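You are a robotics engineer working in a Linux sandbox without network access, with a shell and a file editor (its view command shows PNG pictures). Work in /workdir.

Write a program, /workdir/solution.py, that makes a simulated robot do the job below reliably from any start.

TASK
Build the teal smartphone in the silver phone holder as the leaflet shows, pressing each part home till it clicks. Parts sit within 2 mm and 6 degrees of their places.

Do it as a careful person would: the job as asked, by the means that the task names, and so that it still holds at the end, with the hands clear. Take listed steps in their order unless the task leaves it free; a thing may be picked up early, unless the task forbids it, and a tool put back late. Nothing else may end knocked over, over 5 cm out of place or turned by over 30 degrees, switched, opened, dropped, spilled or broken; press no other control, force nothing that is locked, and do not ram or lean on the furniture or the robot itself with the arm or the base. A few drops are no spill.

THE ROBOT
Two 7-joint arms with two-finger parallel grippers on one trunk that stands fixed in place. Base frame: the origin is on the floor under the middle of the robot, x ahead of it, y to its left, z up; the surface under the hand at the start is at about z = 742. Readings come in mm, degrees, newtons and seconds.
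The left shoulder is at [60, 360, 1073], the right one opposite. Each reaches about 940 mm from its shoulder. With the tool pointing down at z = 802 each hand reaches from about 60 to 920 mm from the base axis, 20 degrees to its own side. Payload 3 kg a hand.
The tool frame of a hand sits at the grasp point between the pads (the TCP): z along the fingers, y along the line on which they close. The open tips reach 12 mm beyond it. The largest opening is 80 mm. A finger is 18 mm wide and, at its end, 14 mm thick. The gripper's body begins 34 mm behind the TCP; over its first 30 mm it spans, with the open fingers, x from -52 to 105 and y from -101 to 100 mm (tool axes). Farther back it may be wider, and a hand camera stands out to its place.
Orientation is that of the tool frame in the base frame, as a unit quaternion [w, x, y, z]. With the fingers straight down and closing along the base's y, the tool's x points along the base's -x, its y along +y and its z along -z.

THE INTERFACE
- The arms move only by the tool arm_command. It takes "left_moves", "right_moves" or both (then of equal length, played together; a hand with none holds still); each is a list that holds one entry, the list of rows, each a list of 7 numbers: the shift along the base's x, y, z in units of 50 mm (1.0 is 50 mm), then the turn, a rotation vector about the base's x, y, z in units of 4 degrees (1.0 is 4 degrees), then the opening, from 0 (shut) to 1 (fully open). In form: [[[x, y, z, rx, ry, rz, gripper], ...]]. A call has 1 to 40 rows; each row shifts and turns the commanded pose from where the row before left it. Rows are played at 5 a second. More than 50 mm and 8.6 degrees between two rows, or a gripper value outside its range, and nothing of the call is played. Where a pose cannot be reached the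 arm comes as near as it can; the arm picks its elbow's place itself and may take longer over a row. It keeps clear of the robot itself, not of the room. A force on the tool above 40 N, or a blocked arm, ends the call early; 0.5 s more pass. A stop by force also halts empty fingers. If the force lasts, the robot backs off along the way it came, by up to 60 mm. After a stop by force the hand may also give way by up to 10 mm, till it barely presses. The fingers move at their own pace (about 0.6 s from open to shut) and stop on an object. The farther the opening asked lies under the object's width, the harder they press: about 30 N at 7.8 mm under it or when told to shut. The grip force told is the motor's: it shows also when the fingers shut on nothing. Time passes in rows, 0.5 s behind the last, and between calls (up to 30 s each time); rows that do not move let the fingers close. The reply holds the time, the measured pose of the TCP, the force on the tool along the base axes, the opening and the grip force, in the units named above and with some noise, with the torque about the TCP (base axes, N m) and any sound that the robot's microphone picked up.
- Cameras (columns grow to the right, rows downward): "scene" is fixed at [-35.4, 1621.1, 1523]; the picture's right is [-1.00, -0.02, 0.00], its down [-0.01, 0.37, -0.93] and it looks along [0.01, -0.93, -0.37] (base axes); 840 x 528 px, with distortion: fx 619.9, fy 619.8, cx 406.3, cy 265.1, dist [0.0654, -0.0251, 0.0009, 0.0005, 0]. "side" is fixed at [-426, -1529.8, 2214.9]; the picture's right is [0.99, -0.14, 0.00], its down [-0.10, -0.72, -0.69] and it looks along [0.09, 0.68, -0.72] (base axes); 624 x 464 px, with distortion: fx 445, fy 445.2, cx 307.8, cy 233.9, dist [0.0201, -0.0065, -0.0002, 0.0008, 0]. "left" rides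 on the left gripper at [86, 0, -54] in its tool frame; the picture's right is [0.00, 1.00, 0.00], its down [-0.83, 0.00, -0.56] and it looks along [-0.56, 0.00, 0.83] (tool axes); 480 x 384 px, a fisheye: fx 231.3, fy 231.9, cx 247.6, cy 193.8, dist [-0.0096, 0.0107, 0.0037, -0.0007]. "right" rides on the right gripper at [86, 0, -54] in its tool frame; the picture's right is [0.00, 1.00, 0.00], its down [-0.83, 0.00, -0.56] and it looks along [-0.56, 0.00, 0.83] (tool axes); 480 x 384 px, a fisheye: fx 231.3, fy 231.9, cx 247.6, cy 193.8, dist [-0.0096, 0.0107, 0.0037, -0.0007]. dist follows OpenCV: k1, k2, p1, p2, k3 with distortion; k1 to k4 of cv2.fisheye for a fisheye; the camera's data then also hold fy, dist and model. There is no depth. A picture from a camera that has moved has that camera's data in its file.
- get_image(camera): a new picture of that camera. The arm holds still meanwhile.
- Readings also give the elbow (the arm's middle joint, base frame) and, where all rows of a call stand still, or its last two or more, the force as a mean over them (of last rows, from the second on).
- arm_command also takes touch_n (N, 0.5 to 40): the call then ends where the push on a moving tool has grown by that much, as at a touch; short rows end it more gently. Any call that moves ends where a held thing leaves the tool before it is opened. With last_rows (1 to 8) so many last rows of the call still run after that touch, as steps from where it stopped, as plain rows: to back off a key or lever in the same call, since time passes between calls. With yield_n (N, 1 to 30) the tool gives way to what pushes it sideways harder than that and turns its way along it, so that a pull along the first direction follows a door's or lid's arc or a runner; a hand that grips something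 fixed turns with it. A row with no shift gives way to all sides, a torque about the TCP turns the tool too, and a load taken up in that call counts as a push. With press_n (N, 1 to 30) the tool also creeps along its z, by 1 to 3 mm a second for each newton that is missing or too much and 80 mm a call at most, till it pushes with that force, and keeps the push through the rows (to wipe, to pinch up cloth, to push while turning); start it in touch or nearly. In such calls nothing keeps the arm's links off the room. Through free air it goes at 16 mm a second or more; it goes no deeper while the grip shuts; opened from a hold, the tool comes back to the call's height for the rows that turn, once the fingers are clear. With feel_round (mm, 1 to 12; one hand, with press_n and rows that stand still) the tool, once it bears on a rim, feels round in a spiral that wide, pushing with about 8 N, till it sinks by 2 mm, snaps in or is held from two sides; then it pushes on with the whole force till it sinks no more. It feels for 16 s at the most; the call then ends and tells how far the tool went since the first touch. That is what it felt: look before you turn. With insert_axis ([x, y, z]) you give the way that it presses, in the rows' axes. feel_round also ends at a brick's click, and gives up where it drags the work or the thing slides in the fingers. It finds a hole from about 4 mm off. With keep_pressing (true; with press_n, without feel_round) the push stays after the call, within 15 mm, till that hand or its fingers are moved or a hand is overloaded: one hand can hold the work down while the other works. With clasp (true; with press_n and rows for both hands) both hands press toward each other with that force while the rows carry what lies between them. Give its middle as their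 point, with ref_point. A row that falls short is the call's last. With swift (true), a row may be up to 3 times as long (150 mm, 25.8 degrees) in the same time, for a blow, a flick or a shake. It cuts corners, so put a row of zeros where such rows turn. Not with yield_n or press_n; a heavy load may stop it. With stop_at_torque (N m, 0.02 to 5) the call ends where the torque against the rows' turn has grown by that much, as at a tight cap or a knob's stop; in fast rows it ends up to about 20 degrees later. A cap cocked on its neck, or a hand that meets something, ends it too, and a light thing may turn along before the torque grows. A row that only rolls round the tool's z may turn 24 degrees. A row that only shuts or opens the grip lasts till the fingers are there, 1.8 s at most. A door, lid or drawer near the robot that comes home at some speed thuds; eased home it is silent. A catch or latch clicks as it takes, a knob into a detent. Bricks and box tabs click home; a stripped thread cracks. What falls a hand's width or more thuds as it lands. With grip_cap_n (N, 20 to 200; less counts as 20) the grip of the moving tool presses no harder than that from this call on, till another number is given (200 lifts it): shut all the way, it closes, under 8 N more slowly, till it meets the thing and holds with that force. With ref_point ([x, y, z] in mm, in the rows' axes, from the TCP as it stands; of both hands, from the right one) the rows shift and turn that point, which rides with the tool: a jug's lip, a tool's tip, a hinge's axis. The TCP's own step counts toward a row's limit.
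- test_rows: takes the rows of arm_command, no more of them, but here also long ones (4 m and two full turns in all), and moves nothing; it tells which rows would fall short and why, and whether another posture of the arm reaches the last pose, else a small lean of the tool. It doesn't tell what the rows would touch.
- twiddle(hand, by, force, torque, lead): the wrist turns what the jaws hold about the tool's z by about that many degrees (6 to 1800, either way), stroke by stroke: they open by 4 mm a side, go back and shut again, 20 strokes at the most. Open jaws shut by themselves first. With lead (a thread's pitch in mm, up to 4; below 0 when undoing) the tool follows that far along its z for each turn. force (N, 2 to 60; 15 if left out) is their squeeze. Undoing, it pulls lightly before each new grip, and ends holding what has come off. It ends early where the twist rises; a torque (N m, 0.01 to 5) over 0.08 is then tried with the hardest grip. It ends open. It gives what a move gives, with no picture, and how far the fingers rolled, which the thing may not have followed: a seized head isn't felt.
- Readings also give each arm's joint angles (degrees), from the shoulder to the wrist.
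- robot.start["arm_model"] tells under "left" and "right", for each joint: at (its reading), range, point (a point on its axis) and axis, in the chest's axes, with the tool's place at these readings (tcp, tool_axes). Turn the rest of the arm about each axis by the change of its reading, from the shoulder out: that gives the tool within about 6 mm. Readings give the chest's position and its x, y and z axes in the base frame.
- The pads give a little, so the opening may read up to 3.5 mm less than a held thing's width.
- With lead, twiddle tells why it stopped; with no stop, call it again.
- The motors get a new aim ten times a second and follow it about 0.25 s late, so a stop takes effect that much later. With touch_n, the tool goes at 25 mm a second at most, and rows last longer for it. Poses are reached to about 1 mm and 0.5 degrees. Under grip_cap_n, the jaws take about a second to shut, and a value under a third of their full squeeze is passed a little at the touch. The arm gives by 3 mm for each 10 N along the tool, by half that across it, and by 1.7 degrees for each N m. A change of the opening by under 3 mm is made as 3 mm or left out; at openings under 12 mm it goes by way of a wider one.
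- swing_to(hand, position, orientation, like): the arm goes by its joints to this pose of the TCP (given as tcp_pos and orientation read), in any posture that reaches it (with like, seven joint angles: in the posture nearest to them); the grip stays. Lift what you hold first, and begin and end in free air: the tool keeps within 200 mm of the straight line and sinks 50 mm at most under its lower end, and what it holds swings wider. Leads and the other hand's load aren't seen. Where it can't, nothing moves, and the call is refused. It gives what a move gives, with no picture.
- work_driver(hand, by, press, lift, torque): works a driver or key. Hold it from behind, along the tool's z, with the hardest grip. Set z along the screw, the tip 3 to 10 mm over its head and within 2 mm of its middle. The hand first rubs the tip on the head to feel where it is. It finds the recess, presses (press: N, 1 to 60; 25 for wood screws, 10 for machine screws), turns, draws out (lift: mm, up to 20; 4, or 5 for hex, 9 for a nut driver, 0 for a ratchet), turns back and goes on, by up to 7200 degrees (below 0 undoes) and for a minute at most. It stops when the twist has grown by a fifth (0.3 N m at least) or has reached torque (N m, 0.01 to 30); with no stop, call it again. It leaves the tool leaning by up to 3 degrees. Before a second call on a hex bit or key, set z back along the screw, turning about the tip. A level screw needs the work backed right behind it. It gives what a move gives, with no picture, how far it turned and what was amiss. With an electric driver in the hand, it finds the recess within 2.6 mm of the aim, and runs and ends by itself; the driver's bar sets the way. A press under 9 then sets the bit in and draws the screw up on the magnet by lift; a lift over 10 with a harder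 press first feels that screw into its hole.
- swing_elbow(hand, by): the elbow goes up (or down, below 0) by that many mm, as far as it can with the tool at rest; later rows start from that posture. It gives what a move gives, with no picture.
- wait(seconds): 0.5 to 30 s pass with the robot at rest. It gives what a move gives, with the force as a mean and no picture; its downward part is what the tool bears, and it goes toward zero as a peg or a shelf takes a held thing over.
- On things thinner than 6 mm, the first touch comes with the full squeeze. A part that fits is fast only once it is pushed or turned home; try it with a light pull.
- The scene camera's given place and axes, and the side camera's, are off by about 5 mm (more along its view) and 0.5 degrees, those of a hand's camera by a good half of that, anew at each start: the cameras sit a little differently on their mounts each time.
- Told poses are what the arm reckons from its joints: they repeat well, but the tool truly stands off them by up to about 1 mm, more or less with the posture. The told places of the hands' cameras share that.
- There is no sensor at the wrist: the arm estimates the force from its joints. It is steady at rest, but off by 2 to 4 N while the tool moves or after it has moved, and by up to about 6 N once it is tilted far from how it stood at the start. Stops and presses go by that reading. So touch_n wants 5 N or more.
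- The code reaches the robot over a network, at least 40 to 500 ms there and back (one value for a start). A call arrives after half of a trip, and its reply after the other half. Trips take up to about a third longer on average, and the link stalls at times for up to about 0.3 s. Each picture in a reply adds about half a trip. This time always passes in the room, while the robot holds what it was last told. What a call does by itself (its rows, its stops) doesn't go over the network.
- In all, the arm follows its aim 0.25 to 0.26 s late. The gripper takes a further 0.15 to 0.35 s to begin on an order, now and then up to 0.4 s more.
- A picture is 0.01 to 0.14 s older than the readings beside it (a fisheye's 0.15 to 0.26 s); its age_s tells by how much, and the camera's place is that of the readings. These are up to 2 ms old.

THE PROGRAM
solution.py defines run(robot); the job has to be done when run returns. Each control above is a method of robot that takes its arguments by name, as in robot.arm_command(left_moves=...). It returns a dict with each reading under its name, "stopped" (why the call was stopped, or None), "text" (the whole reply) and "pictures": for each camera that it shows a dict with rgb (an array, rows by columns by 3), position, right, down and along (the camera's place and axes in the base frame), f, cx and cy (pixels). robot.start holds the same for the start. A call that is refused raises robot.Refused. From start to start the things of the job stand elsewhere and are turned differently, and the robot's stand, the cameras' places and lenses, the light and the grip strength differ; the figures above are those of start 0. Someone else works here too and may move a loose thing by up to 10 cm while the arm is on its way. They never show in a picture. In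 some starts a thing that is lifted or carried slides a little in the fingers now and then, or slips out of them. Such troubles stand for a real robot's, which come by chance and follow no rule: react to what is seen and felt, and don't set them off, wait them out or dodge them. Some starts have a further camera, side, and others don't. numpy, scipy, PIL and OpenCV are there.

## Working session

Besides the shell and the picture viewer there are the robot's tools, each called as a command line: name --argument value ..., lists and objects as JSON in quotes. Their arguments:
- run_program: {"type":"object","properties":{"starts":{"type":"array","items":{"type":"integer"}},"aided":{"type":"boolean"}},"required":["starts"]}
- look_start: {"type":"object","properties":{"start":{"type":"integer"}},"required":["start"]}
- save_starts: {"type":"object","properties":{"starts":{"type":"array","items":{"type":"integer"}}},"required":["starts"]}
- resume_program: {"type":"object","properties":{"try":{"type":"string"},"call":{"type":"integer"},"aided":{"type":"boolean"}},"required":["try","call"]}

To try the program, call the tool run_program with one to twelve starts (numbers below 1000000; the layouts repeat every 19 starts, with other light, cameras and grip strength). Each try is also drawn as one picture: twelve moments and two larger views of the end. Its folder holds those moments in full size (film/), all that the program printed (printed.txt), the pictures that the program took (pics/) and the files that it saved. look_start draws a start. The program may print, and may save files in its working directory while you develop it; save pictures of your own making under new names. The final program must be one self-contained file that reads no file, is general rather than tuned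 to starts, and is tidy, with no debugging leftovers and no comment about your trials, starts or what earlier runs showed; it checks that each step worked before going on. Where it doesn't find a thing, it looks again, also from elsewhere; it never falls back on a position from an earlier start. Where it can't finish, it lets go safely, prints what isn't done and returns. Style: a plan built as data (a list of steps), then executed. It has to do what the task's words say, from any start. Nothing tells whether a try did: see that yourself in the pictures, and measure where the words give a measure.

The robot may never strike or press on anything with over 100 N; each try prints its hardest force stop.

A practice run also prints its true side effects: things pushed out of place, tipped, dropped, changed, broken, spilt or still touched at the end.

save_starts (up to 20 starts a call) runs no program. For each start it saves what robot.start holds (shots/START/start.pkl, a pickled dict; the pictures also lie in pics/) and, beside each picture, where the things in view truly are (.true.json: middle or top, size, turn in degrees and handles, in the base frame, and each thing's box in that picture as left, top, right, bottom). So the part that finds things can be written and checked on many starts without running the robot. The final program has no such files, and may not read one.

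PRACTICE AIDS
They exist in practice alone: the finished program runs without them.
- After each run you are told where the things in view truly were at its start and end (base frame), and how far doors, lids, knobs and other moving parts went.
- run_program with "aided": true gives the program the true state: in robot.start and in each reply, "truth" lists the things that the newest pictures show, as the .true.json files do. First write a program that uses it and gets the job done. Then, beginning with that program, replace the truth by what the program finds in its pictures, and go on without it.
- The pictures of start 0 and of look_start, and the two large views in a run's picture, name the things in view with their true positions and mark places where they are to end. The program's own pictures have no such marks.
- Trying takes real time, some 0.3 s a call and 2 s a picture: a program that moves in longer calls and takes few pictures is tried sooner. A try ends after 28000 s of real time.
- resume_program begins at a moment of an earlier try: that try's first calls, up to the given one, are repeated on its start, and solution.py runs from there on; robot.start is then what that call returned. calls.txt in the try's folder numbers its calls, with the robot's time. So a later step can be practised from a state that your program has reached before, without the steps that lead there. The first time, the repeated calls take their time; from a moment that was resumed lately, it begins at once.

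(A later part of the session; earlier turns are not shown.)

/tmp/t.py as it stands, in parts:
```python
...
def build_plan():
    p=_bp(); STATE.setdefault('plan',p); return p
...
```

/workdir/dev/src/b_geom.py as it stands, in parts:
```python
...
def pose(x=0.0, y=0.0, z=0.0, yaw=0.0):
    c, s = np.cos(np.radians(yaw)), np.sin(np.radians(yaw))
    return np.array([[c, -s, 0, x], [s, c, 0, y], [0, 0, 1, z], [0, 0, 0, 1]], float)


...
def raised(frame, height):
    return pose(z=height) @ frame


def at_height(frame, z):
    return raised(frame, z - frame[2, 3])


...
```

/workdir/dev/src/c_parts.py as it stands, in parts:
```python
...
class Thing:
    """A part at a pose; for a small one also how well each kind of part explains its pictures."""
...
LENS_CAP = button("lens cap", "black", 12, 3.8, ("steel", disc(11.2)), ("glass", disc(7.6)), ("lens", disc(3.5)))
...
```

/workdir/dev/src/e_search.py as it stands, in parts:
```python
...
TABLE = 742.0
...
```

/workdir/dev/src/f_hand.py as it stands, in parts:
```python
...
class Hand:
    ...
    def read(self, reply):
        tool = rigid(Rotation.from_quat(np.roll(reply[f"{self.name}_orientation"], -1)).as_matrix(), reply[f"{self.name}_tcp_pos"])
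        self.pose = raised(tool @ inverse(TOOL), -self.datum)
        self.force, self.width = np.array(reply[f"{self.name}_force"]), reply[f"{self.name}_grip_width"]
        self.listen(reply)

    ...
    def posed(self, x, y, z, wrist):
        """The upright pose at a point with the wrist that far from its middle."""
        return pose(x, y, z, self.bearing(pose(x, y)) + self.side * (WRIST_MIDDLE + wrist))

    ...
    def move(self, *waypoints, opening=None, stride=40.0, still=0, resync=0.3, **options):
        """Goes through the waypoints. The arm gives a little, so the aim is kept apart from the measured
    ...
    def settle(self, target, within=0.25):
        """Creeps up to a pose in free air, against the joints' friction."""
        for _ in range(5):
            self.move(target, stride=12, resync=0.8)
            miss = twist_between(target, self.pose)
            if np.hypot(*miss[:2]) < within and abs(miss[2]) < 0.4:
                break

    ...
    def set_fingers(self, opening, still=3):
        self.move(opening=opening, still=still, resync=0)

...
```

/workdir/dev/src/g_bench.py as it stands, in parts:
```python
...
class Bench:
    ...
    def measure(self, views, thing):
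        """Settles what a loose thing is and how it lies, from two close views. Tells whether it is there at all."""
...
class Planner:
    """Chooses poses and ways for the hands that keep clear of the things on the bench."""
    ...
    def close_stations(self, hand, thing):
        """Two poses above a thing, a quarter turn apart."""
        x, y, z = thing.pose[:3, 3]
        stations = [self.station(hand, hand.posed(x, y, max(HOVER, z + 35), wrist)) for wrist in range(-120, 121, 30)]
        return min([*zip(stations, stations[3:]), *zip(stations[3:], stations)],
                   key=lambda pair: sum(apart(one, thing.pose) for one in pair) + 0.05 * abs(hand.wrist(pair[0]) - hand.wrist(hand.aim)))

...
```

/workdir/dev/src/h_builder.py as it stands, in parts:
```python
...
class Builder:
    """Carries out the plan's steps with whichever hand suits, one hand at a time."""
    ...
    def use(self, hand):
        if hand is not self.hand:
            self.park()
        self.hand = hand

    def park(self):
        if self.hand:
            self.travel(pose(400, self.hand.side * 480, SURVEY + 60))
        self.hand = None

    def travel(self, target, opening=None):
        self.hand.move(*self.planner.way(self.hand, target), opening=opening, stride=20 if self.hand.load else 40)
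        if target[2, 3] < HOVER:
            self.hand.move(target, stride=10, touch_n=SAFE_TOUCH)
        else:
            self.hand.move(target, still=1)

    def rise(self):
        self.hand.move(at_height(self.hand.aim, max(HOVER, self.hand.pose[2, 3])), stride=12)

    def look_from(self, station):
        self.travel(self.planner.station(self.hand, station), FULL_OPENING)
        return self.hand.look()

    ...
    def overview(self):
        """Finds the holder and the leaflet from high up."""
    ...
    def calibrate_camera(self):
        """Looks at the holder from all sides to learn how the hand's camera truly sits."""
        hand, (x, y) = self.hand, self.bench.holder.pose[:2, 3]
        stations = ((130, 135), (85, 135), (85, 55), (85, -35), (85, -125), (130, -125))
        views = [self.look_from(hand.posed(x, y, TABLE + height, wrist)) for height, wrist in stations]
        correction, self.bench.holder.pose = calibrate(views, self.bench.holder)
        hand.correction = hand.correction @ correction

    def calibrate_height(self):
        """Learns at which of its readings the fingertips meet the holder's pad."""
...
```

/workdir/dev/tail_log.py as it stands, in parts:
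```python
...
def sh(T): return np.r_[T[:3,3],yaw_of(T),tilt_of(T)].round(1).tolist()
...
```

```bash
cd /workdir; for r in 021_start4 021_start10 021_start7 018_start5; do echo $r; grep -B3 -A6 -m1 'passed its limit' runs/$r/events.txt | cut -c1-220; done
```

```text
021_start4
93    sink 10.8/-1 9.4/-2 8.5/-1 7.1/-2 6.2/-1 4.6/-0 4.1/0 3.9/2 3.8/7 xy [0.8 0.3] F [-1.  0.]
93   put down [510.0, -200.6, 786.5, 19.3, 0.2]
95   measure right vibrat > vibration unit True [1.61, 0.1, 0.0] [516.4, -197.6, 742.0, 48.9, 0.0] ([516.0, -198.0], 742.0, 50.0, 0)
95   ! move the right hand was stopped: stopped in row 1 (right hand): the force on the tool passed its limit at 40 N (the readings are from after the stop); the commanded pose is now the measured one
95   ! sink the right hand was stopped: stopped in row 1 (right hand): the force on the tool passed its limit at 40 N (the readings are from after the stop); the commanded pose is now the measured one
95   ! grasp the right hand was stopped: stopped in row 1 (right hand): the force on the tool passed its limit at 40 N (the readings are from after the stop); the commanded pose is now the measured one
97   measure right vibrat > vibration unit True [1.76, -0.04, 0.0] [516.3, -197.5, 742.0, 48.7, 0.0] ([516.0, -198.0], 742.0, 50.0, 0)
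97    sink 10.6/0 9.2/0 8.3/1 7.4/0 5.7/-0 4.8/0 4.0/3 4.0/5 xy [0.2 0. ] F [-2.  2.]
97   pick vibration unit cost 1.0 hold [-4.5, 0.0, 1.3, 0.0, 0.0] seatyaw 180 14.0 22.0 w 12.7
99    phone [0.7  0.3  0.05] [ 0.02 -0.01  0.1 ]
021_start10
105    sink 11.1/-0 10.0/-0 9.0/0 7.2/0 6.1/1 4.4/1 3.9/-1 3.6/3 3.6/8 xy [-0.1 -0.2] F [-3.  1.]
105   put down [390.5, -268.5, 787.6, 15.5, 0.0]
107   measure right headph > headphone port True [1.71, -0.18, 0.0] [388.6, -268.7, 742.0, 105.2, 0.0] ([389.0, -270.0], 742.0, 105.0, 0)
107   ! move the right hand was stopped: stopped in row 1 (right hand): the force on the tool passed its limit at 40 N (the readings are from after the stop); the commanded pose is now the measured one
107   ! sink the right hand was stopped: stopped in row 1 (right hand): the force on the tool passed its limit at 40 N (the readings are from after the stop); the commanded pose is now the measured one
107   ! grasp the right hand was stopped: stopped in row 1 (right hand): the force on the tool passed its limit at 40 N (the readings are from after the stop); the commanded pose is now the measured one
109   measure right headph > headphone port True [1.7, 0.07, 0.0] [388.7, -268.9, 742.0, 106.0, 0.0] ([389.0, -270.0], 742.0, 105.0, 0)
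109    sink 10.1/1 9.3/0 8.4/0 7.4/-0 5.7/0 4.8/0 3.8/2 3.8/8 xy [0.2 0.1] F [1. 2.]
109   pick headphone port cost 0.6 hold [-4.5, 0.0, 1.3, 0.0, 0.0] seatyaw 180 13.0 21.0 w 11.9
111    phone [-0.57 -0.47  0.03] [ 0.17  0.51 -0.16]
021_start7
134 == lens cap t 1686.4 real 1269 n 964
136   measure left lens c > lens cap True [0.28, 1.7, 0.0] [582.6, -195.7, 742.0, -1.8, 0.0] ([582.0, -196.0], 742.0, -35.0, 0)
136    sink 8.7/-1 7.7/-1 6.4/-1 5.1/-1 4.0/-1 3.9/1 3.9/3 3.9/5 xy [ 0.3 -0.1] F [-1.  0.]
136   ! move the left hand was stopped: stopped in row 1 (left hand): the force on the tool passed its limit at 40 N (the readings are from after the stop); the commanded pose is now the measured one
136   ! set_fingers the left hand was stopped: stopped in row 1 (left hand): the force on the tool passed its limit at 40 N (the readings are from after the stop); the commanded pose is now the measured one
136   ! grasp the left hand was stopped: stopped in row 1 (left hand): the force on the tool passed its limit at 40 N (the readings are from after the stop); the commanded pose is now the measured one
138   gather [('lens c', 568.0, -201.0, 1.11)]
138   measure left lens c > lens cap False [-8.39, -4.33, -19.84] [580.9, -197.8, 742.3, 2.9, 0.0] ([566.0, -201.0], 742.0, -69.0, 0)
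142   seek lens cap False [([566.0, -201.0], 742.0, -69.0, 0), ([469.0, -157.0], 742.0, 3.0, 0)]
144   measure right lens c > lens cap True [0.22, 1.6, 0.0] [566.7, -200.2, 742.0, 13.2, 0.0] ([566.0, -201.0], 742.0, -69.0, 0)
018_start5
116 == vibration unit t 1330.0 real 829 n 776
118   measure right vibrat > vibration unit True [1.6, -0.08, 0.0] [399.5, -146.6, 742.0, 141.6, 0.0] ([400.0, -146.0], 742.0, -38.0, 0)
118    sink 10.6/0 9.2/-1 7.7/-1 7.1/-0 5.7/0 4.8/0 4.5/3 4.5/6 xy [-0.2  0.2] F [1. 1.]
118   ! move the right hand was stopped: stopped in row 1 (right hand): the force on the tool passed its limit at 40 N (the readings are from after the stop); the commanded pose is now the measured one
118   ! pick the right hand was stopped: stopped in row 1 (right hand): the force on the tool passed its limit at 40 N (the readings are from after the stop); the commanded pose is now the measured one
120   measure right vibrat > vibration unit True [1.71, -0.24, 0.0] [400.1, -147.0, 742.0, 141.6, 0.0] ([400.0, -146.0], 742.0, -38.0, 0)
120    sink 10.5/-0 9.4/-0 8.4/-0 7.3/0 5.4/0 4.6/1 4.6/4 4.5/10 xy [-0.6 -0.2] F [-3. -1.]
120   pick vibration unit cost 0.0 hold [0.0, 0.0, 0.4, -90.0, 0.0] seatyaw False 8.0 16.0 w 6.8
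121    sink 10.8/0 9.9/0 8.9/-0 7.2/0 6.3/0 5.3/-0 4.4/2 4.3/6 xy [0.3 0.3] F [-1.  0.]
121   put down [429.4, -80.7, 787.0, 82.0, 0.1]
```

```bash
cd /workdir/dev; cat > x2.py <<'E'
def run(robot):
    b=Builder(robot); b.bench=b.overview(); b.planner=Planner(b.bench); b.bench.mat=np.float32([[0,-900],[1000,-900],[1000,900],[0,900]])
    for b.hand in b.hands: b.park()
    h=b.hands[1]; b.use(h); b.calibrate_camera(); b.calibrate_height()
    tr={}
    for c in LOG:
        for t in c['truth'] or []:
            if t['name']=='lens cap': tr[tuple(t['centre'][:2])]=t
    caps=sorted(tr,key=lambda p:np.hypot(p[0]-500,p[1]+280)); print(caps)
    STATE['stepobj']=build_plan()[0]
    thing=Thing(LENS_CAP,pose(*caps[0],TABLE)); b.bench.loose.append(thing)
    def relook():
        b.rise(); b.look_from(pose(*thing.pose[:2,3],TABLE+100))
        ts=[t for t in LOG[-1]['truth'] if t['name']=='lens cap']; t=min(ts,key=lambda t:np.hypot(*(t['centre'][:2]-thing.pose[:2,3])))
        thing.pose=pose(*t['centre'][:2],TABLE)
        if thing not in b.bench.loose: b.bench.loose.append(thing)
        b.bench.measure([b.look_from(s) for s in b.planner.close_stations(h,thing)],thing); print('  at',sh(thing.pose),t['centre'],t['tilt'])
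    relook(); rng=np.random.default_rng(1)
    V=[(1.3,0),(0.5,0),(1.3,7.5),(0.5,7.5),(1.9,0)]
    for n in range(40):
        tip,op=V[n%5]; step=(1.2,0.5)[n%2]
        tg=h.posed(*thing.pose[:2,3],TABLE+tip,rng.uniform(-40,40)); above=at_height(tg,TABLE+6.3)
        try:
            if h.pose[2,3]>TABLE+20: b.travel(raised(above,3),20)
            h.settle(above); h.move(at_height(h.aim,h.aim[2,3]-3.5),resync=0)
            rest=h.force; st=''
            for _ in range(20):
                try: h.move(raised(h.aim,-step),resync=0,touch_n=15)
                except Setback as e: st='SPIKE'; break
                if h.force[2]-rest[2]>4: break
            ex=h.pose[2,3]-TABLE; h.settle(raised(tg,ex)); f0=h.force; z0=h.pose[2,3]
            r=robot.arm_command(right_moves=[[[0,0,0,0,0,0,op/80]]*3]); h.read(r); h.opening=op; w1=h.width; f1=h.force-f0
            h.set_fingers(op); w2=h.width
            print(n,'tip',tip,'op',op,'step',step,st,'ex %.1f'%ex,'w',w1,w2,'ff',r['right_finger_force'],'dF',f1.round(0),'dz %.1f'%(h.pose[2,3]-z0),r['stopped'],r.get('heard'),flush=True)
            h.set_fingers(20); h.move(above)
            if not 8.5<w2<12 or r['stopped']: h.aim=h.pose; relook()
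        except Setback as e: print(n,'!',e); h.set_fingers(20); relook()
    b.rise()
E
cat tail_log.py x2.py > /tmp/t.py; cd ..; sh dev/mk.sh /tmp/t.py; cat dev/mk.sh
```

```text
cd /workdir/dev; cat src/*.py ${1:-tail_log.py} > ../solution.py; cd ..; python -c "import solution"
```

run_program --starts '[1,7,10]' --aided true

```text
start 1: the program ran to its end; ended at 1382 s after 1019 calls; force stops 2, the hardest at 40 N; side effects: none; picture: runs/022_start1/film.png
truly, at the start (base frame, mm): phone frame middle [404.0, 34.0, 745.0], turned -8.0 degrees; main board middle [581.0, 125.0, 756.0], turned -90.0 degrees; charging board middle [431.0, -217.0, 745.0], turned 0.0 degrees; processor shield middle [654.0, -124.0, 744.0], turned 102.0 degrees; radio shield middle [584.0, -205.0, 744.0], turned 66.0 degrees; earpiece middle [519.0, -387.0, 745.0], turned -147.0 degrees; main camera middle [348.0, -167.0, 745.0], turned 132.0 degrees; wide camera middle [435.0, -289.0, 745.0], turned 69.0 degrees; zoom camera middle [462.0, -328.0, 745.0], turned -179.0 degrees; loudspeaker middle [505.0, -58.0, 745.0], turned 66.0 degrees; vibration unit middle [521.0, -334.0, 744.0], turned 144.0 degrees; headphone port middle [627.0, -248.0, 745.0], turned 112.0 degrees; slim battery middle [582.0, 215.0, 756.0], turned -90.0 degrees; back cover middle [756.0, 180.0, 748.0], turned 20.0 degrees; lens cap middle [556.0, -322.0, 744.0], turned -101.0 degrees; lens cap middle [486.0, -231.0, 744.0], turned 99.0 degrees
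truly, at the end (base frame, mm): phone frame middle [404.0, 34.0, 745.0], turned -8.0 degrees; main board middle [581.0, 125.0, 756.0], turned -90.0 degrees; charging board middle [431.0, -217.0, 745.0], turned 0.0 degrees; processor shield middle [654.0, -124.0, 744.0], turned 102.0 degrees; radio shield middle [584.0, -205.0, 744.0], turned 66.0 degrees; earpiece middle [519.0, -387.0, 745.0], turned -147.0 degrees; main camera middle [348.0, -167.0, 745.0], turned 132.0 degrees; wide camera middle [435.0, -289.0, 745.0], turned 69.0 degrees; zoom camera middle [462.0, -328.0, 745.0], turned -179.0 degrees; loudspeaker middle [505.0, -58.0, 745.0], turned 66.0 degrees; vibration unit middle [521.0, -334.0, 744.0], turned 144.0 degrees; headphone port middle [627.0, -248.0, 745.0], turned 112.0 degrees; slim battery middle [582.0, 215.0, 756.0], turned -90.0 degrees; back cover middle [756.0, 180.0, 748.0], turned 20.0 degrees; lens cap middle [556.0, -322.0, 744.0], turned -101.0 degrees; lens cap middle [494.0, -232.0, 744.0], turned 121.0 degrees
0, -234.0, 744.0] 0
23 tip 0.5 op 7.5 step 0.5  ex 3.9 w 8.2 8.2 ff 0.1 dF [-0.  0. -0.] dz -0.2 None None
  at [500.1, -233.9, 742.0, 20.5, 0.0] [499.0, -235.0, 744.0] 0
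24 tip 1.9 op 0 step 1.2  ex 3.6 w 0.0 0.0 ff 20.9 dF [0. 0. 0.] dz 0.0 None None
  at [499.9, -233.7, 742.0, -0.5, 0.0] [499.0, -235.0, 744.0] 0
25 tip 1.3 op 0 step 0.5  ex 4.1 w 0.0 0.0 ff 21.0 dF [-0. -1.  0.] dz 0.0 None None
  at [500.1, -233.7, 742.0, -8.2, 0.0] [499.0, -235.0, 744.0] 0
26 tip 0.5 op 0 step 1.2  ex 4.1 w 0.0 0.0 ff 18.9 dF [-0.  0. -0.] dz -0.1 None None
  at [500.0, -233.4, 742.0, -7.5, 0.0] [499.0, -235.0, 744.0] 0
27 tip 1.3 op 7.5 step 0.5  ex 4.0 w 7.0 7.0 ff 0.1 dF [ 1. -1. -1.] dz -0.2 None None
  at [500.2, -233.7, 742.0, -7.0, 0.0] [499.0, -235.0, 744.0] 0
28 tip 0.5 op 7.5 step 1.2  ex 4.0 w 7.8 7.8 ff 0.2 dF [-1.  0. -0.] dz 0.1 None None
  at [500.2, -233.4, 742.0, -19.7, 0.0] [499.0, -235.0, 744.0] 0
29 tip 1.9 op 0 step 0.5  ex 3.8 w 0.0 0.0 ff 20.2 dF [-0. -0.  0.] dz -0.4 None None
  at [500.1, -233.7, 742.0, -14.6, 0.0] [499.0, -235.0, 744.0] 0
30 tip 1.3 op 0 step 1.2  ex 3.7 w 0.0 0.0 ff 21.2 dF [-0.  0.  0.] dz 0.0 None None
  at [499.9, -233.8, 742.0, -4.3, 0.0] [499.0, -235.0, 744.0] 0
31 tip 0.5 op 0 step 0.5  ex 4.1 w 0.0 0.0 ff 21.1 dF [-0. -0. -0.] dz 0.0 None None
  at [499.8, -234.1, 742.0, -3.6, 0.0] [499.0, -235.0, 744.0] 0
32 tip 1.3 op 7.5 step 1.2  ex 3.9 w 7.0 7.0 ff 0.0 dF [-0.  0.  0.] dz 0.0 None None
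  at [499.1, -233.7, 742.0, -18.7, 0.0] [498.0, -234.0, 744.0] 0
33 tip 0.5 op 7.5 step 0.5  ex 4.2 w 8.2 8.2 ff 0.0 dF [-0.  1.  0.] dz 0.1 None None
  at [498.5, -233.5, 742.0, -21.1, 0.0] [498.0, -234.0, 744.0] 0
34 tip 1.9 op 0 step 1.2  ex 3.9 w 0.0 0.0 ff 21.2 dF [-0.  0.  0.] dz 0.1 None None
  at [499.0, -233.4, 742.0, 9.9, 0.0] [498.0, -234.0, 744.0] 0
35 tip 1.3 op 0 step 0.5 SPIKE ex 4.1 w 0.0 0.0 ff 18.2 dF [ 0. -0. -0.] dz 0.1 None None
  at [498.5, -233.5, 742.0, -12.0, 0.0] [498.0, -234.0, 744.0] 0
36 tip 0.5 op 0 step 1.2  ex 4.0 w 0.0 0.0 ff 21.0 dF [0. 0. 0.] dz -0.1 None None
  at [499.0, -233.4, 742.0, -17.8, 0.0] [498.0, -234.0, 744.0] 0
37 tip 1.3 op 7.5 step 0.5  ex 4.1 w 7.0 7.0 ff 0.0 dF [0. 0. 0.] dz 0.5 None None
  at [498.6, -233.4, 742.0, -9.3, 0.0] [498.0, -234.0, 744.0] 0
38 tip 0.5 op 7.5 step 1.2  ex 4.0 w 8.6 8.6 ff 0.2 dF [ 1. -0. -0.] dz 0.2 None None
39 tip 1.9 op 0 step 0.5  ex 4.0 w 0.0 0.0 ff 19.1 dF [0. 0. 0.] dz 0.0 None None
  at [495.0, -231.7, 742.0, -24.5, 0.0] [494.0, -232.0, 744.0] 0

start 7: the program ran to its end; ended at 1045 s after 876 calls; force stops 1, the hardest at 40 N; side effects: none; picture: runs/022_start7/film.png
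truly, at the start (base frame, mm): phone frame middle [426.0, 109.0, 745.0], turned -80.0 degrees; main board middle [557.0, 242.0, 756.0], turned -90.0 degrees; charging board middle [452.0, 198.0, 745.0], turned -92.0 degrees; processor shield middle [449.0, -107.0, 744.0], turned -120.0 degrees; radio shield middle [436.0, -198.0, 744.0], turned 102.0 degrees; earpiece middle [557.0, -155.0, 745.0], turned -178.0 degrees; main camera middle [450.0, -332.0, 745.0], turned -115.0 degrees; wide camera middle [395.0, -192.0, 745.0], turned 0.0 degrees; zoom camera middle [407.0, -79.0, 745.0], turned -149.0 degrees; loudspeaker middle [530.0, -243.0, 745.0], turned 153.0 degrees; vibration unit middle [415.0, -377.0, 744.0], turned 129.0 degrees; headphone port middle [524.0, -134.0, 745.0], turned -178.0 degrees; slim battery middle [557.0, 332.0, 756.0], turned -90.0 degrees; back cover middle [461.0, 321.0, 748.0], turned -160.0 degrees; lens cap middle [582.0, -196.0, 744.0], turned -35.0 degrees; lens cap middle [343.0, -134.0, 744.0], turned -101.0 degrees
truly, at the end (base frame, mm): phone frame middle [426.0, 109.0, 745.0], turned -80.0 degrees; main board middle [557.0, 242.0, 756.0], turned -90.0 degrees; charging board middle [452.0, 198.0, 745.0], turned -92.0 degrees; processor shield middle [449.0, -107.0, 744.0], turned -120.0 degrees; radio shield middle [436.0, -198.0, 744.0], turned 102.0 degrees; earpiece middle [557.0, -155.0, 745.0], turned -178.0 degrees; main camera middle [450.0, -332.0, 745.0], turned -115.0 degrees; wide camera middle [395.0, -192.0, 745.0], turned 0.0 degrees; zoom camera middle [407.0, -79.0, 745.0], turned -149.0 degrees; loudspeaker middle [530.0, -243.0, 745.0], turned 153.0 degrees; headphone port middle [524.0, -134.0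, 745.0], turned -178.0 degrees; slim battery middle [557.0, 332.0, 756.0], turned -90.0 degrees; back cover middle [461.0, 321.0, 748.0], turned -160.0 degrees; lens cap middle [593.0, -201.0, 744.0], turned -6.0 degrees; lens cap middle [343.0, -134.0, 744.0], turned -101.0 degrees; lens cap middle [469.0, -157.0, 744.0], turned 3.0 degrees
step 1.2  ex -0.1 w 10.5 10.5 ff 30.2 dF [0. 0. 0.] dz 0.0 None None
15 tip 1.3 op 0 step 0.5  ex 0.1 w 10.5 10.5 ff 30.0 dF [ 0.  0. -0.] dz 0.0 None None
16 tip 0.5 op 0 step 1.2  ex -0.0 w 10.5 10.5 ff 30.3 dF [ 0. -0. -0.] dz -0.2 None None
17 tip 1.3 op 7.5 step 0.5  ex 0.1 w 10.5 10.5 ff 11.1 dF [-0. -1.  0.] dz 0.0 None None
18 tip 0.5 op 7.5 step 1.2  ex -0.1 w 10.8 10.8 ff 14.6 dF [-1.  0.  0.] dz -0.0 None None
19 tip 1.9 op 0 step 0.5  ex -0.1 w 10.5 10.5 ff 30.1 dF [0. 0. 0.] dz 0.0 None None
20 tip 1.3 op 0 step 1.2  ex -0.0 w 10.5 10.5 ff 29.8 dF [ 0. -0.  1.] dz 0.0 None None
21 tip 0.5 op 0 step 0.5  ex -0.0 w 10.5 10.5 ff 29.9 dF [ 0. -0.  0.] dz -0.1 None None
22 tip 1.3 op 7.5 step 1.2  ex 0.1 w 10.8 10.8 ff 14.5 dF [-0.  0.  0.] dz 0.1 None None
23 tip 0.5 op 7.5 step 0.5  ex -0.0 w 10.8 10.8 ff 13.9 dF [0. 0. 0.] dz -0.1 None None
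24 tip 1.9 op 0 step 1.2  ex 0.1 w 10.5 10.5 ff 30.7 dF [ 0.  0. -0.] dz 0.0 None None
25 tip 1.3 op 0 step 0.5  ex -0.0 w 5.9 0.0 ff 0.1 dF [-0.  0.  5.] dz 1.5 stopped in row 1 (right hand): the force on the tool passed its limit at 40 N (the readings are from after the stop); the commanded pose is now the measured one None
  at [593.7, -201.3, 742.0, 8.1, 0.0] [593.0, -202.0, 744.0] 0
26 tip 0.5 op 0 step 1.2  ex -0.1 w 10.5 10.5 ff 30.0 dF [ 0.  1. -1.] dz -0.2 None None
27 tip 1.3 op 7.5 step 0.5  ex -0.1 w 10.8 10.8 ff 15.2 dF [-0. -0.  0.] dz 0.0 None None
28 tip 0.5 op 7.5 step 1.2  ex -0.0 w 10.8 10.8 ff 14.7 dF [-0.  0.  0.] dz 0.1 None None
29 tip 1.9 op 0 step 0.5  ex -0.1 w 10.5 10.5 ff 30.0 dF [ 0. -0. -0.] dz -0.1 None None
30 tip 1.3 op 0 step 1.2  ex -0.1 w 10.5 10.5 ff 29.6 dF [ 0.  1. -0.] dz 0.2 None None
31 tip 0.5 op 0 step 0.5  ex -0.2 w 10.5 10.5 ff 30.4 dF [ 0.  0. -0.] dz -0.1 None None
32 tip 1.3 op 7.5 step 1.2  ex -0.0 w 10.8 10.8 ff 14.9 dF [-0.  0. -0.] dz 0.2 None None
33 tip 0.5 op 7.5 step 0.5  ex -0.0 w 10.8 10.8 ff 14.9 dF [-0.  0.  0.] dz 0.0 None None
34 tip 1.9 op 0 step 1.2  ex -0.0 w 10.5 10.5 ff 29.8 dF [ 0. -0.  0.] dz -0.0 None None
35 tip 1.3 op 0 step 0.5  ex -0.2 w 10.1 10.1 ff 30.1 dF [-0.  0.  0.] dz -0.1 None None
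36 tip 0.5 op 0 step 1.2  ex 0.1 w 10.5 10.5 ff 30.1 dF [-0. -0.  0.] dz 0.1 None None
37 tip 1.3 op 7.5 step 0.5  ex -0.0 w 10.8 10.8 ff 14.8 dF [ 0.  0. -0.] dz 0.0 None None
38 tip 0.5 op 7.5 step 1.2  ex -0.1 w 10.8 10.8 ff 14.8 dF [ 0.  0. -1.] dz 0.0 None None
39 tip 1.9 op 0 step 0.5  ex -0.0 w 10.5 10.5 ff 29.8 dF [0. 0. 0.] dz 0.1 None None

start 10: the program ran to its end; ended at 892 s after 833 calls; force stops 2, the hardest at 46 N; side effects: none; picture: runs/022_start10/film.png
truly, at the start (base frame, mm): phone frame middle [450.0, 143.0, 745.0], turned -95.0 degrees; main board middle [592.0, 194.0, 756.0], turned -87.0 degrees; charging board middle [413.0, -117.0, 745.0], turned -63.0 degrees; processor shield middle [376.0, -267.0, 744.0], turned -3.0 degrees; radio shield middle [437.0, -243.0, 744.0], turned 42.0 degrees; earpiece middle [518.0, 51.0, 745.0], turned 30.0 degrees; main camera middle [566.0, -181.0, 745.0], turned -102.0 degrees; wide camera middle [514.0, -120.0, 745.0], turned 69.0 degrees; zoom camera middle [559.0, -149.0, 745.0], turned -79.0 degrees; loudspeaker middle [532.0, -316.0, 745.0], turned -59.0 degrees; vibration unit middle [591.0, -148.0, 744.0], turned -151.0 degrees; headphone port middle [330.0, -300.0, 744.0], turned 115.0 degrees; slim battery middle [587.0, 284.0, 756.0], turned -87.0 degrees; back cover middle [493.0, 302.0, 748.0], turned -3.0 degrees; lens cap middle [357.0, -126.0, 744.0], turned -171.0 degrees; lens cap middle [370.0, -35.0, 744.0], turned 160.0 degrees
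truly, at the end (base frame, mm): phone frame middle [450.0, 143.0, 745.0], turned -95.0 degrees; main board middle [592.0, 194.0, 756.0], turned -87.0 degrees; charging board middle [413.0, -117.0, 745.0], turned -63.0 degrees; processor shield middle [376.0, -267.0, 744.0], turned -3.0 degrees; radio shield middle [437.0, -243.0, 744.0], turned 42.0 degrees; earpiece middle [518.0, 51.0, 745.0], turned 30.0 degrees; main camera middle [566.0, -181.0, 745.0], turned -102.0 degrees; wide camera middle [514.0, -120.0, 745.0], turned 69.0 degrees; zoom camera middle [559.0, -149.0, 745.0], turned -79.0 degrees; loudspeaker middle [532.0, -316.0, 745.0], turned -59.0 degrees; vibration unit middle [591.0, -148.0, 744.0], turned -151.0 degrees; headphone port middle [330.0, -300.0, 744.0], turned 115.0 degrees; slim battery middle [587.0, 284.0, 756.0], turned -87.0 degrees; back cover middle [493.0, 302.0, 748.0], turned -3.0 degrees; lens cap middle [358.0, -124.0, 744.0], turned -174.0 degrees; lens cap middle [370.0, -35.0, 744.0], turned 160.0 degrees
 op 0 step 1.2  ex -0.2 w 1.4 0.0 ff 4.9 dF [ 0.  0. -0.] dz 2.7 stopped in row 1 (right hand): the force on the tool passed its limit at 46 N (the readings are from after the stop); the commanded pose is now the measured one None
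  at [358.1, -123.4, 742.0, 0.7, 0.0] [358.0, -124.0, 744.0] 0
15 tip 1.3 op 0 step 0.5  ex -0.2 w 10.5 10.5 ff 37.4 dF [ 0.  1. -0.] dz -0.5 None None
16 tip 0.5 op 0 step 1.2  ex -0.4 w 10.1 10.1 ff 36.7 dF [-0.  1.  0.] dz 0.1 None None
17 tip 1.3 op 7.5 step 0.5  ex -0.5 w 10.8 10.8 ff 19.9 dF [-0. -1.  0.] dz 0.0 None None
18 tip 0.5 op 7.5 step 1.2  ex -0.3 w 10.8 10.8 ff 19.1 dF [-0. -1. -0.] dz 0.0 None None
19 tip 1.9 op 0 step 0.5  ex -0.3 w 10.5 10.5 ff 37.3 dF [-1.  1.  2.] dz -0.9 None None
20 tip 1.3 op 0 step 1.2  ex -0.4 w 9.8 9.8 ff 37.0 dF [-0. -1.  1.] dz 0.9 None None
21 tip 0.5 op 0 step 0.5  ex -0.4 w 10.5 10.5 ff 37.0 dF [0. 0. 0.] dz 0.0 None None
22 tip 1.3 op 7.5 step 1.2  ex -0.3 w 10.8 10.8 ff 19.7 dF [0. 0. 0.] dz 0.0 None None
23 tip 0.5 op 7.5 step 0.5  ex -0.3 w 10.5 10.5 ff 20.0 dF [ 0.  0. -0.] dz 0.0 None None
24 tip 1.9 op 0 step 1.2  ex -0.2 w 9.4 9.4 ff 37.2 dF [-0.  0. -0.] dz 0.0 None None
25 tip 1.3 op 0 step 0.5  ex -0.4 w 10.1 10.1 ff 36.7 dF [ 0. -0. -0.] dz 0.9 None None
26 tip 0.5 op 0 step 1.2  ex -0.4 w 10.1 10.1 ff 37.1 dF [-1.  0.  2.] dz 0.1 None None
27 tip 1.3 op 7.5 step 0.5  ex -0.2 w 10.8 10.8 ff 19.5 dF [ 0. -0.  0.] dz 0.0 None None
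28 tip 0.5 op 7.5 step 1.2  ex -0.3 w 10.5 10.5 ff 23.9 dF [-0.  0.  0.] dz 0.0 None None
29 tip 1.9 op 0 step 0.5  ex -0.4 w 10.1 10.1 ff 37.1 dF [-0. -0.  0.] dz 0.0 None None
30 tip 1.3 op 0 step 1.2  ex -0.3 w 10.5 10.5 ff 36.3 dF [ 0. -0.  0.] dz 0.0 None None
31 tip 0.5 op 0 step 0.5  ex -0.4 w 10.1 10.1 ff 37.5 dF [-0. -0.  0.] dz 0.0 None None
32 tip 1.3 op 7.5 step 1.2  ex -0.3 w 10.5 10.5 ff 19.3 dF [-0. -0.  0.] dz 0.0 None None
33 tip 0.5 op 7.5 step 0.5  ex -0.2 w 10.5 10.5 ff 19.7 dF [-0.  0. -0.] dz -0.1 None None
34 tip 1.9 op 0 step 1.2  ex -0.3 w 9.8 9.8 ff 37.1 dF [-1.  0. -1.] dz 0.1 None None
35 tip 1.3 op 0 step 0.5  ex -0.5 w 10.5 10.5 ff 37.0 dF [0. 0. 0.] dz -0.1 None None
36 tip 0.5 op 0 step 1.2  ex -0.3 w 10.5 10.5 ff 36.3 dF [-0.  0.  0.] dz 0.0 None None
37 tip 1.3 op 7.5 step 0.5  ex -0.3 w 10.5 10.5 ff 19.3 dF [-2. -1. -0.] dz 0.1 None None
38 tip 0.5 op 7.5 step 1.2  ex -0.3 w 10.8 10.8 ff 19.6 dF [-0.  0.  0.] dz 0.0 None None
39 tip 1.9 op 0 step 0.5  ex -0.3 w 10.1 10.1 ff 37.0 dF [0. 0. 0.] dz 0.0 None None
```

```bash
cd /workdir; for s in 1 7 10; do echo == $s; head -c 3600 runs/022_start$s/printed.txt | cut -c1-150 | head -34; done; for s in 1 7 10; do grep -c SPIKE runs/022_start$s/printed.txt;  grep SPIKE runs/022_start$s/printed.txt | awk '{print $7}' | sort | uniq -c; done
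```

```text
== 1
[(516.0, -241.0), (486.0, -231.0), (556.0, -322.0)]
  at [486.4, -229.7, 742.0, -13.0, 0.0] [486.0, -231.0, 744.0] 0
0 tip 1.3 op 0 step 1.2  ex -0.2 w 10.1 10.1 ff 27.7 dF [-0.  0. -0.] dz -0.9 None None
1 tip 0.5 op 0 step 0.5  ex -0.2 w 10.5 10.5 ff 27.1 dF [0. 0. 0.] dz 0.1 None None
2 tip 1.3 op 7.5 step 1.2  ex 0.1 w 10.9 10.9 ff 10.6 dF [-0. -0.  0.] dz 0.0 None None
3 tip 0.5 op 7.5 step 0.5  ex -0.3 w 10.5 10.5 ff 13.1 dF [-0.  0. -0.] dz 0.0 None None
4 tip 1.9 op 0 step 1.2  ex -0.1 w 10.1 10.1 ff 27.3 dF [0. 0. 0.] dz 0.0 None None
5 tip 1.3 op 0 step 0.5  ex -0.1 w 10.5 10.5 ff 27.2 dF [0. 0. 0.] dz 0.2 None None
6 tip 0.5 op 0 step 1.2  ex -0.1 w 10.5 10.5 ff 26.8 dF [ 0. -0.  0.] dz -0.1 None None
7 tip 1.3 op 7.5 step 0.5  ex 0.1 w 10.9 10.9 ff 10.2 dF [0. 0. 0.] dz 0.1 None None
8 tip 0.5 op 7.5 step 1.2  ex -0.2 w 10.9 10.9 ff 12.4 dF [-0.  0. -0.] dz -0.1 None None
9 tip 1.9 op 0 step 0.5  ex 0.1 w 10.1 10.1 ff 26.5 dF [0. 0. 0.] dz 0.1 None None
10 tip 1.3 op 0 step 1.2  ex 0.0 w 10.5 10.5 ff 26.7 dF [0. 0. 0.] dz 0.1 None None
11 tip 0.5 op 0 step 0.5  ex -0.3 w 10.1 10.1 ff 26.4 dF [-0. -1.  0.] dz 0.5 None None
12 tip 1.3 op 7.5 step 1.2  ex 0.0 w 10.9 10.9 ff 11.7 dF [-0.  0.  0.] dz 0.0 None None
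13 tip 0.5 op 7.5 step 0.5  ex -0.1 w 10.9 10.9 ff 13.8 dF [ 0.  0. -0.] dz -0.1 None None
14 tip 1.9 op 0 step 1.2  ex 0.1 w 7.4 0.0 ff 2.5 dF [-2.  1.  1.] dz 1.6 stopped in row 1 (right hand): the force on the tool passed its limit at 40 
14 ! the right hand was stopped: stopped in row 1 (right hand): the force on the tool passed its limit at 40 N (the readings are from after the stop);
  at [501.9, -234.2, 742.0, -16.3, 0.0] [501.0, -235.0, 744.0] 0
15 tip 1.3 op 0 step 0.5  ex 4.1 w 0.0 0.0 ff 18.6 dF [0. 0. 0.] dz 0.2 None None
  at [501.8, -233.5, 742.0, -11.9, 0.0] [501.0, -235.0, 744.0] 0
16 tip 0.5 op 0 step 1.2  ex 4.0 w 0.0 0.0 ff 21.1 dF [ 0. -0.  0.] dz -0.1 None None
  at [501.9, -234.4, 742.0, -16.3, 0.0] [501.0, -235.0, 744.0] 0
17 tip 1.3 op 7.5 step 0.5  ex 3.9 w 7.0 7.0 ff 0.0 dF [ 0. -0. -0.] dz 0.0 None None
  at [501.9, -234.2, 742.0, -27.2, 0.0] [501.0, -235.0, 744.0] 0
18 tip 0.5 op 7.5 step 1.2  ex 4.2 w 7.8 7.8 ff 0.1 dF [-0.  0. -0.] dz 0.0 None None
  at [502.1, -234.2, 742.0, -15.8, 0.0] [501.0, -235.0, 744.0] 0
19 tip 1.9 op 0 step 0.5  ex 4.0 w 0.0 0.0 ff 21.2 dF [-0.  0.  0.] dz 0.1 None None
  at [502.1, -233.9, 742.0, -17.2, 0.0] [501.0, -235.0, 744.0] 0
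20 tip 1.3 op 0 step 1.2  ex 4.0 w 0.0 0.0 ff 21.5 dF [-0.  0.  0.] dz 0.1 None None
  at [502.0, -234.1, 742.0, -8.3, 0.0] [501.0, -235.0, 744.0] 0
21 tip 0.5 op 0 step 0.5  ex 4.1 w 0.0 0.0 ff 19.2 dF [-0. -0.  0.] dz 0.0 None None
  at [500.8, -234.0, 742.0, -11.6, 0.0] [500.0, -234.0, 744.0] 0
22 tip 1.3 op 7.5 step 1.2  ex 4.0 w 7.8 7.8 ff 0.0 dF [0. 0. 0.] dz -0.0 None None
== 7
[(582.0, -196.0), (469.0, -157.0), (343.0, -134.0)]
  at [582.5, -195.5, 742.0, -8.9, 0.0] [582.0, -196.0, 744.0] 0
0 tip 1.3 op 0 step 1.2  ex 0.0 w 10.5 10.5 ff 29.4 dF [0. 0. 0.] dz 0.0 None None
1 tip 0.5 op 0 step 0.5  ex -0.0 w 10.5 10.5 ff 30.6 dF [0. 0. 0.] dz 0.3 None None
2 tip 1.3 op 7.5 step 1.2  ex 0.1 w 10.5 10.5 ff 15.0 dF [ 0. -0. -0.] dz 0.1 None None
3 tip 0.5 op 7.5 step 0.5  ex -0.0 w 10.8 10.8 ff 14.6 dF [-0. -0.  0.] dz 0.1 None None
4 tip 1.9 op 0 step 1.2  ex 0.1 w 10.1 10.1 ff 29.9 dF [-1.  0. -1.] dz 0.2 None None
5 tip 1.3 op 0 step 0.5  ex -0.0 w 10.5 10.5 ff 30.4 dF [0. 0. 0.] dz 0.0 None None
6 tip 0.5 op 0 step 1.2  ex 0.1 w 10.1 10.1 ff 30.1 dF [-1. -0. -0.] dz 0.0 None None
7 tip 1.3 op 7.5 step 0.5  ex -0.2 w 10.5 10.5 ff 11.5 dF [-0. -0. -0.] dz -0.0 None None
8 tip 0.5 op 7.5 step 1.2  ex -0.1 w 10.8 10.8 ff 15.2 dF [ 0. -0.  0.] dz 0.0 None None
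9 tip 1.9 op 0 step 0.5  ex -0.1 w 10.5 10.5 ff 30.3 dF [0. 0. 0.] dz -0.0 None None
10 tip 1.3 op 0 step 1.2  ex 0.1 w 10.5 10.5 ff 30.2 dF [ 0. -0.  0.] dz 0.1 None None
11 tip 0.5 op 0 step 0.5  ex 0.2 w 10.5 10.5 ff 29.7 dF [ 0. -0.  0.] dz 0.0 None None
12 tip 1.3 op 7.5 step 1.2  ex 0.0 w 10.5 10.5 ff 15.7 dF [ 1. -0. -0.] dz 0.2 None None
13 tip 0.5 op 7.5 step 0.5  ex 0.2 w 10.8 10.8 ff 14.8 dF [-0. -0.  2.] dz -0.1 None None
14 tip 1.9 op 0 step 1.2  ex -0.1 w 10.5 10.5 ff 30.2 dF [0. 0. 0.] dz 0.0 None None
15 tip 1.3 op 0 step 0.5  ex 0.1 w 10.5 10.5 ff 30.0 dF [ 0.  0. -0.] dz 0.0 None None
16 tip 0.5 op 0 step 1.2  ex -0.0 w 10.5 10.5 ff 30.3 dF [ 0. -0. -0.] dz -0.2 None None
17 tip 1.3 op 7.5 step 0.5  ex 0.1 w 10.5 10.5 ff 11.1 dF [-0. -1.  0.] dz 0.0 None None
18 tip 0.5 op 7.5 step 1.2  ex -0.1 w 10.8 10.8 ff 14.6 dF [-1.  0.  0.] dz -0.0 None None
19 tip 1.9 op 0 step 0.5  ex -0.1 w 10.5 10.5 ff 30.1 dF [0. 0. 0.] dz 0.0 None None
20 tip 1.3 op 0 step 1.2  ex -0.0 w 10.5 10.5 ff 29.8 dF [ 0. -0.  1.] dz 0.0 None None
21 tip 0.5 op 0 step 0.5  ex -0.0 w 10.5 10.5 ff 29.9 dF [ 0. -0.  0.] dz -0.1 None None
22 tip 1.3 op 7.5 step 1.2  ex 0.1 w 10.8 10.8 ff 14.5 dF [-0.  0.  0.] dz 0.1 None None
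23 tip 0.5 op 7.5 step 0.5  ex -0.0 w 10.8 10.8 ff 13.9 dF [0. 0. 0.] dz -0.1 None None
24 tip 1.9 op 0 step 1.2  ex 0.1 w 10.5 10.5 ff 30.7 dF [ 0.  0. -0.] dz 0.0 None None
25 tip 1.3 op 0 step 0.5  ex -0.0 w 5.9 0.0 ff 0.1 dF [-0.  0.  5.] dz 1.5 stopped in row 1 (right hand): the force on the tool passed its limit at 40
  at [593.7, -201.3, 742.0, 8.1, 0.0] [593.0, -202.0, 744.0] 0
26 tip 0.5 op 0 step 1.2  ex -0.1 w 10.5 10.5 ff 30.0 dF [ 0.  1. -1.] dz -0.2 None None
27 tip 1.3 op 7.5 step 0.5  ex -0.1 w 10.8 10.8 ff 15.2 dF [-0. -0.  0.] dz 0.0 None None
28 tip 0.5 op 7.5 step 1.2  ex -0.0 w 10.8 10.8 ff 14.7 dF [-0.  0.  0.] dz 0.1 None None
29 tip 1.9 op 0 step 0.5  ex -0.1 w 10.5 10.5 ff 30.0 dF [ 0. -0. -0.] dz -0.1 None None
30 tip 1.3 op 0 step 1.2  ex -0.1 w 10.5 10.5 ff 29.6 dF [ 0.  1. -0.] dz 0.2 None None
== 10
[(487.0, -309.0), (357.0, -126.0), (370.0, -35.0)]
  at [356.9, -125.2, 742.0, -8.4, 0.0] [357.0, -126.0, 744.0] 0
0 tip 1.3 op 0 step 1.2  ex -0.4 w 9.8 9.8 ff 36.8 dF [ 0. -0.  0.] dz -0.1 None None
1 tip 0.5 op 0 step 0.5  ex -0.2 w 10.1 10.1 ff 37.3 dF [ 0.  1. -1.] dz -0.1 None None
2 tip 1.3 op 7.5 step 1.2 SPIKE ex -0.1 w 10.8 10.8 ff 19.4 dF [0. 0. 0.] dz 0.0 None None
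3 tip 0.5 op 7.5 step 0.5  ex -0.3 w 10.5 10.5 ff 19.5 dF [ 0.  0. -0.] dz -0.1 None None
4 tip 1.9 op 0 step 1.2  ex -0.5 w 9.8 9.8 ff 37.0 dF [ 0.  0. -0.] dz 0.0 None None
5 tip 1.3 op 0 step 0.5  ex -0.2 w 10.5 10.5 ff 37.7 dF [1. 0. 1.] dz -0.0 None None
6 tip 0.5 op 0 step 1.2  ex -0.0 w 10.5 10.5 ff 37.6 dF [ 1. -1. -0.] dz -0.3 None None
7 tip 1.3 op 7.5 step 0.5  ex -0.1 w 10.8 10.8 ff 21.2 dF [ 0.  0. -0.] dz 0.0 None None
8 tip 0.5 op 7.5 step 1.2  ex -0.2 w 10.5 10.5 ff 19.4 dF [0. 0. 0.] dz -0.1 None None
9 tip 1.9 op 0 step 0.5  ex -0.2 w 9.8 9.8 ff 37.3 dF [-0.  0.  0.] dz 0.0 None None
10 tip 1.3 op 0 step 1.2  ex -0.4 w 10.1 10.1 ff 37.3 dF [ 0. -1.  0.] dz 0.0 None None
11 tip 0.5 op 0 step 0.5  ex -0.2 w 10.1 10.1 ff 37.0 dF [ 1. -1.  0.] dz 0.0 None None
12 tip 1.3 op 7.5 step 1.2  ex -0.2 w 10.1 10.1 ff 19.8 dF [-1.  0.  1.] dz 0.0 None None
13 tip 0.5 op 7.5 step 0.5  ex -0.1 w 10.5 10.5 ff 19.6 dF [ 0. -0.  0.] dz 0.0 None None
14 tip 1.9 op 0 step 1.2  ex -0.2 w 1.4 0.0 ff 4.9 dF [ 0.  0. -0.] dz 2.7 stopped in row 1 (right hand): the force on the tool passed its limit at 46
  at [358.1, -123.4, 742.0, 0.7, 0.0] [358.0, -124.0, 744.0] 0
15 tip 1.3 op 0 step 0.5  ex -0.2 w 10.5 10.5 ff 37.4 dF [ 0.  1. -0.] dz -0.5 None None
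16 tip 0.5 op 0 step 1.2  ex -0.4 w 10.1 10.1 ff 36.7 dF [-0.  1.  0.] dz 0.1 None None
17 tip 1.3 op 7.5 step 0.5  ex -0.5 w 10.8 10.8 ff 19.9 dF [-0. -1.  0.] dz 0.0 None None
18 tip 0.5 op 7.5 step 1.2  ex -0.3 w 10.8 10.8 ff 19.1 dF [-0. -1. -0.] dz 0.0 None None
19 tip 1.9 op 0 step 0.5  ex -0.3 w 10.5 10.5 ff 37.3 dF [-1.  1.  2.] dz -0.9 None None
20 tip 1.3 op 0 step 1.2  ex -0.4 w 9.8 9.8 ff 37.0 dF [-0. -1.  1.] dz 0.9 None None
21 tip 0.5 op 0 step 0.5  ex -0.4 w 10.5 10.5 ff 37.0 dF [0. 0. 0.] dz 0.0 None None
22 tip 1.3 op 7.5 step 1.2  ex -0.3 w 10.8 10.8 ff 19.7 dF [0. 0. 0.] dz 0.0 None None
23 tip 0.5 op 7.5 step 0.5  ex -0.3 w 10.5 10.5 ff 20.0 dF [ 0.  0. -0.] dz 0.0 None None
24 tip 1.9 op 0 step 1.2  ex -0.2 w 9.4 9.4 ff 37.2 dF [-0.  0. -0.] dz 0.0 None None
25 tip 1.3 op 0 step 0.5  ex -0.4 w 10.1 10.1 ff 36.7 dF [ 0. -0. -0.] dz 0.9 None None
26 tip 0.5 op 0 step 1.2  ex -0.4 w 10.1 10.1 ff 37.1 dF [-1.  0.  2.] dz 0.1 None None
27 tip 1.3 op 7.5 step 0.5  ex -0.2 w 10.8 10.8 ff 19.5 dF [ 0. -0.  0.] dz 0.0 None None
28 tip 0.5 op 7.5 step 1.2  ex -0.3 w 10.5 10.5 ff 23.9 dF [-0.  0.  0.] dz 0.0 None None
29 tip 1.9 op 0 step 0.5  ex -0.4 w 10.1 10.1 ff 37.1 dF [-0. -0.  0.] dz 0.0 None None
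30 tip 1.3 op 0 step 1.2  ex -0.3 w 10.5 10.5 ff 36.3 dF [ 0. -0.  0.] dz 0.0 None None
1
      1 0.5
0
1
      1 1.2
```

```bash
cd /workdir/dev; cat > x3.py <<'E'
def run(robot):
    b=Builder(robot); h=b.hands[1]; s=robot.start
    print(s['text'] if 'text' in s else s.keys())
    for i in range(5):
        r=robot.arm_command(right_moves=[[[0,0,-1.2/50,0,0,0,19/80]]])
        print(r['right_tcp_pos'],r['right_force'],r['right_torque'],r['right_joint angles'],r['right_elbow'],r['stopped'])
        if r['stopped'] or r['right_force'][2]>8: break
E
cd ..; sh dev/mk.sh x3.py
```

```text
(no output)
```

resume_program --try "021_start1" --call 547 --aided true

```text
start 1: the program ran to its end; ended at 788 s after 3 calls; force stops 0; side effects: none; picture: runs/023_start1/film.png
truly, at the start (base frame, mm): phone frame middle [404.0, 34.0, 745.0], turned -8.0 degrees; main board middle [581.0, 125.0, 756.0], turned -90.0 degrees; charging board middle [431.0, -217.0, 745.0], turned 0.0 degrees; processor shield middle [654.0, -124.0, 744.0], turned 102.0 degrees; radio shield middle [584.0, -205.0, 744.0], turned 66.0 degrees; earpiece middle [519.0, -387.0, 745.0], turned -147.0 degrees; main camera middle [348.0, -167.0, 745.0], turned 132.0 degrees; wide camera middle [435.0, -289.0, 745.0], turned 69.0 degrees; zoom camera middle [462.0, -328.0, 745.0], turned -179.0 degrees; loudspeaker middle [505.0, -58.0, 745.0], turned 66.0 degrees; vibration unit middle [521.0, -334.0, 744.0], turned 144.0 degrees; headphone port middle [627.0, -248.0, 745.0], turned 112.0 degrees; slim battery middle [582.0, 215.0, 756.0], turned -90.0 degrees; back cover middle [756.0, 180.0, 748.0], turned 20.0 degrees; lens cap middle [556.0, -322.0, 744.0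], turned -101.0 degrees; lens cap middle [486.0, -231.0, 744.0], turned 99.0 degrees
truly, at the end (base frame, mm): phone frame middle [530.0, -130.0, 759.0], turned -90.0 degrees; main board middle [566.0, -130.0, 762.0], turned -90.0 degrees; charging board middle [475.0, -130.0, 762.0], turned -90.0 degrees; processor shield middle [555.0, -115.0, 763.0], turned 89.0 degrees; radio shield middle [555.0, -146.0, 763.0], turned 90.0 degrees; main camera middle [348.0, -167.0, 745.0], turned 132.0 degrees; wide camera middle [435.0, -289.0, 745.0], turned 69.0 degrees; zoom camera middle [462.0, -328.0, 745.0], turned -179.0 degrees; loudspeaker middle [505.0, -58.0, 745.0], turned 66.0 degrees; vibration unit middle [521.0, -334.0, 744.0], turned 144.0 degrees; headphone port middle [627.0, -248.0, 745.0], turned 112.0 degrees; slim battery middle [582.0, 215.0, 756.0], turned -90.0 degrees; back cover middle [756.0, 180.0, 748.0], turned 20.0 degrees; lens cap middle [556.0, -322.0, 744.0], turned -101.0 degrees; lens cap middle [486.0, -231.0, 744.0], turned 99.0 degrees; lens cap middle [516.0, -241.0, 744.0], turned -32.0 degrees
clock: 785.3
left_tcp_pos: [400.5, 479.7, 959.4]
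left_orientation: [-0.001, 0.002, 1.0, 0.001]
left_force: [0.7, -0.9, 1.1]
left_torque: [-0.04, 0.0, -0.05]
left_grip_width: 0.0
left_finger_force: 20.9
left_joint angles: [-48.4, -25.9, 31.6, 160.0, 19.0, 44.1, -33.6]
left_elbow: [42.0, 275.1, 1387.9]
right_tcp_pos: [436.6, -288.3, 755.7]
right_orientation: [0.003, -0.566, 0.824, 0.001]
right_force: [-1.0, -0.5, 1.7]
right_torque: [0.03, -0.3, -0.03]
right_grip_width: 18.7
right_finger_force: 0.1
right_joint angles: [-39.4, 28.7, 36.2, 149.3, -68.1, 17.5, -8.6]
right_elbow: [253.2, -455.0, 1318.0]
right joints allow a turn about the tool's z of: [230.0, -200.0]
chest position: [0.1, -0.2, 1072.9]
chest axes: [[1.0, 0.0, -0.0001], [0.0, 1.0, 0.0], [0.0001, 0.0, 1.0]]
[436.4, -288.0, 754.8] [-0.9, 0.0, 2.0] [-0.03, -0.28, -0.01] [-39.2, 28.8, 36.0, 149.2, -68.5, 17.4, -8.3] [254.0, -456.0, 1317.9] None
[436.5, -288.2, 754.5] [-1.3, -0.4, 4.0] [-0.05, -0.25, 0.06] [-39.1, 28.9, 35.9, 149.2, -68.4, 17.5, -8.3] [254.1, -456.0, 1316.9] None
[436.5, -288.2, 754.4] [-1.6, -0.7, 9.2] [-0.12, -0.22, 0.04] [-39.1, 28.9, 35.9, 149.2, -68.4, 17.5, -8.3] [254.1, -456.0, 1316.9] None
```

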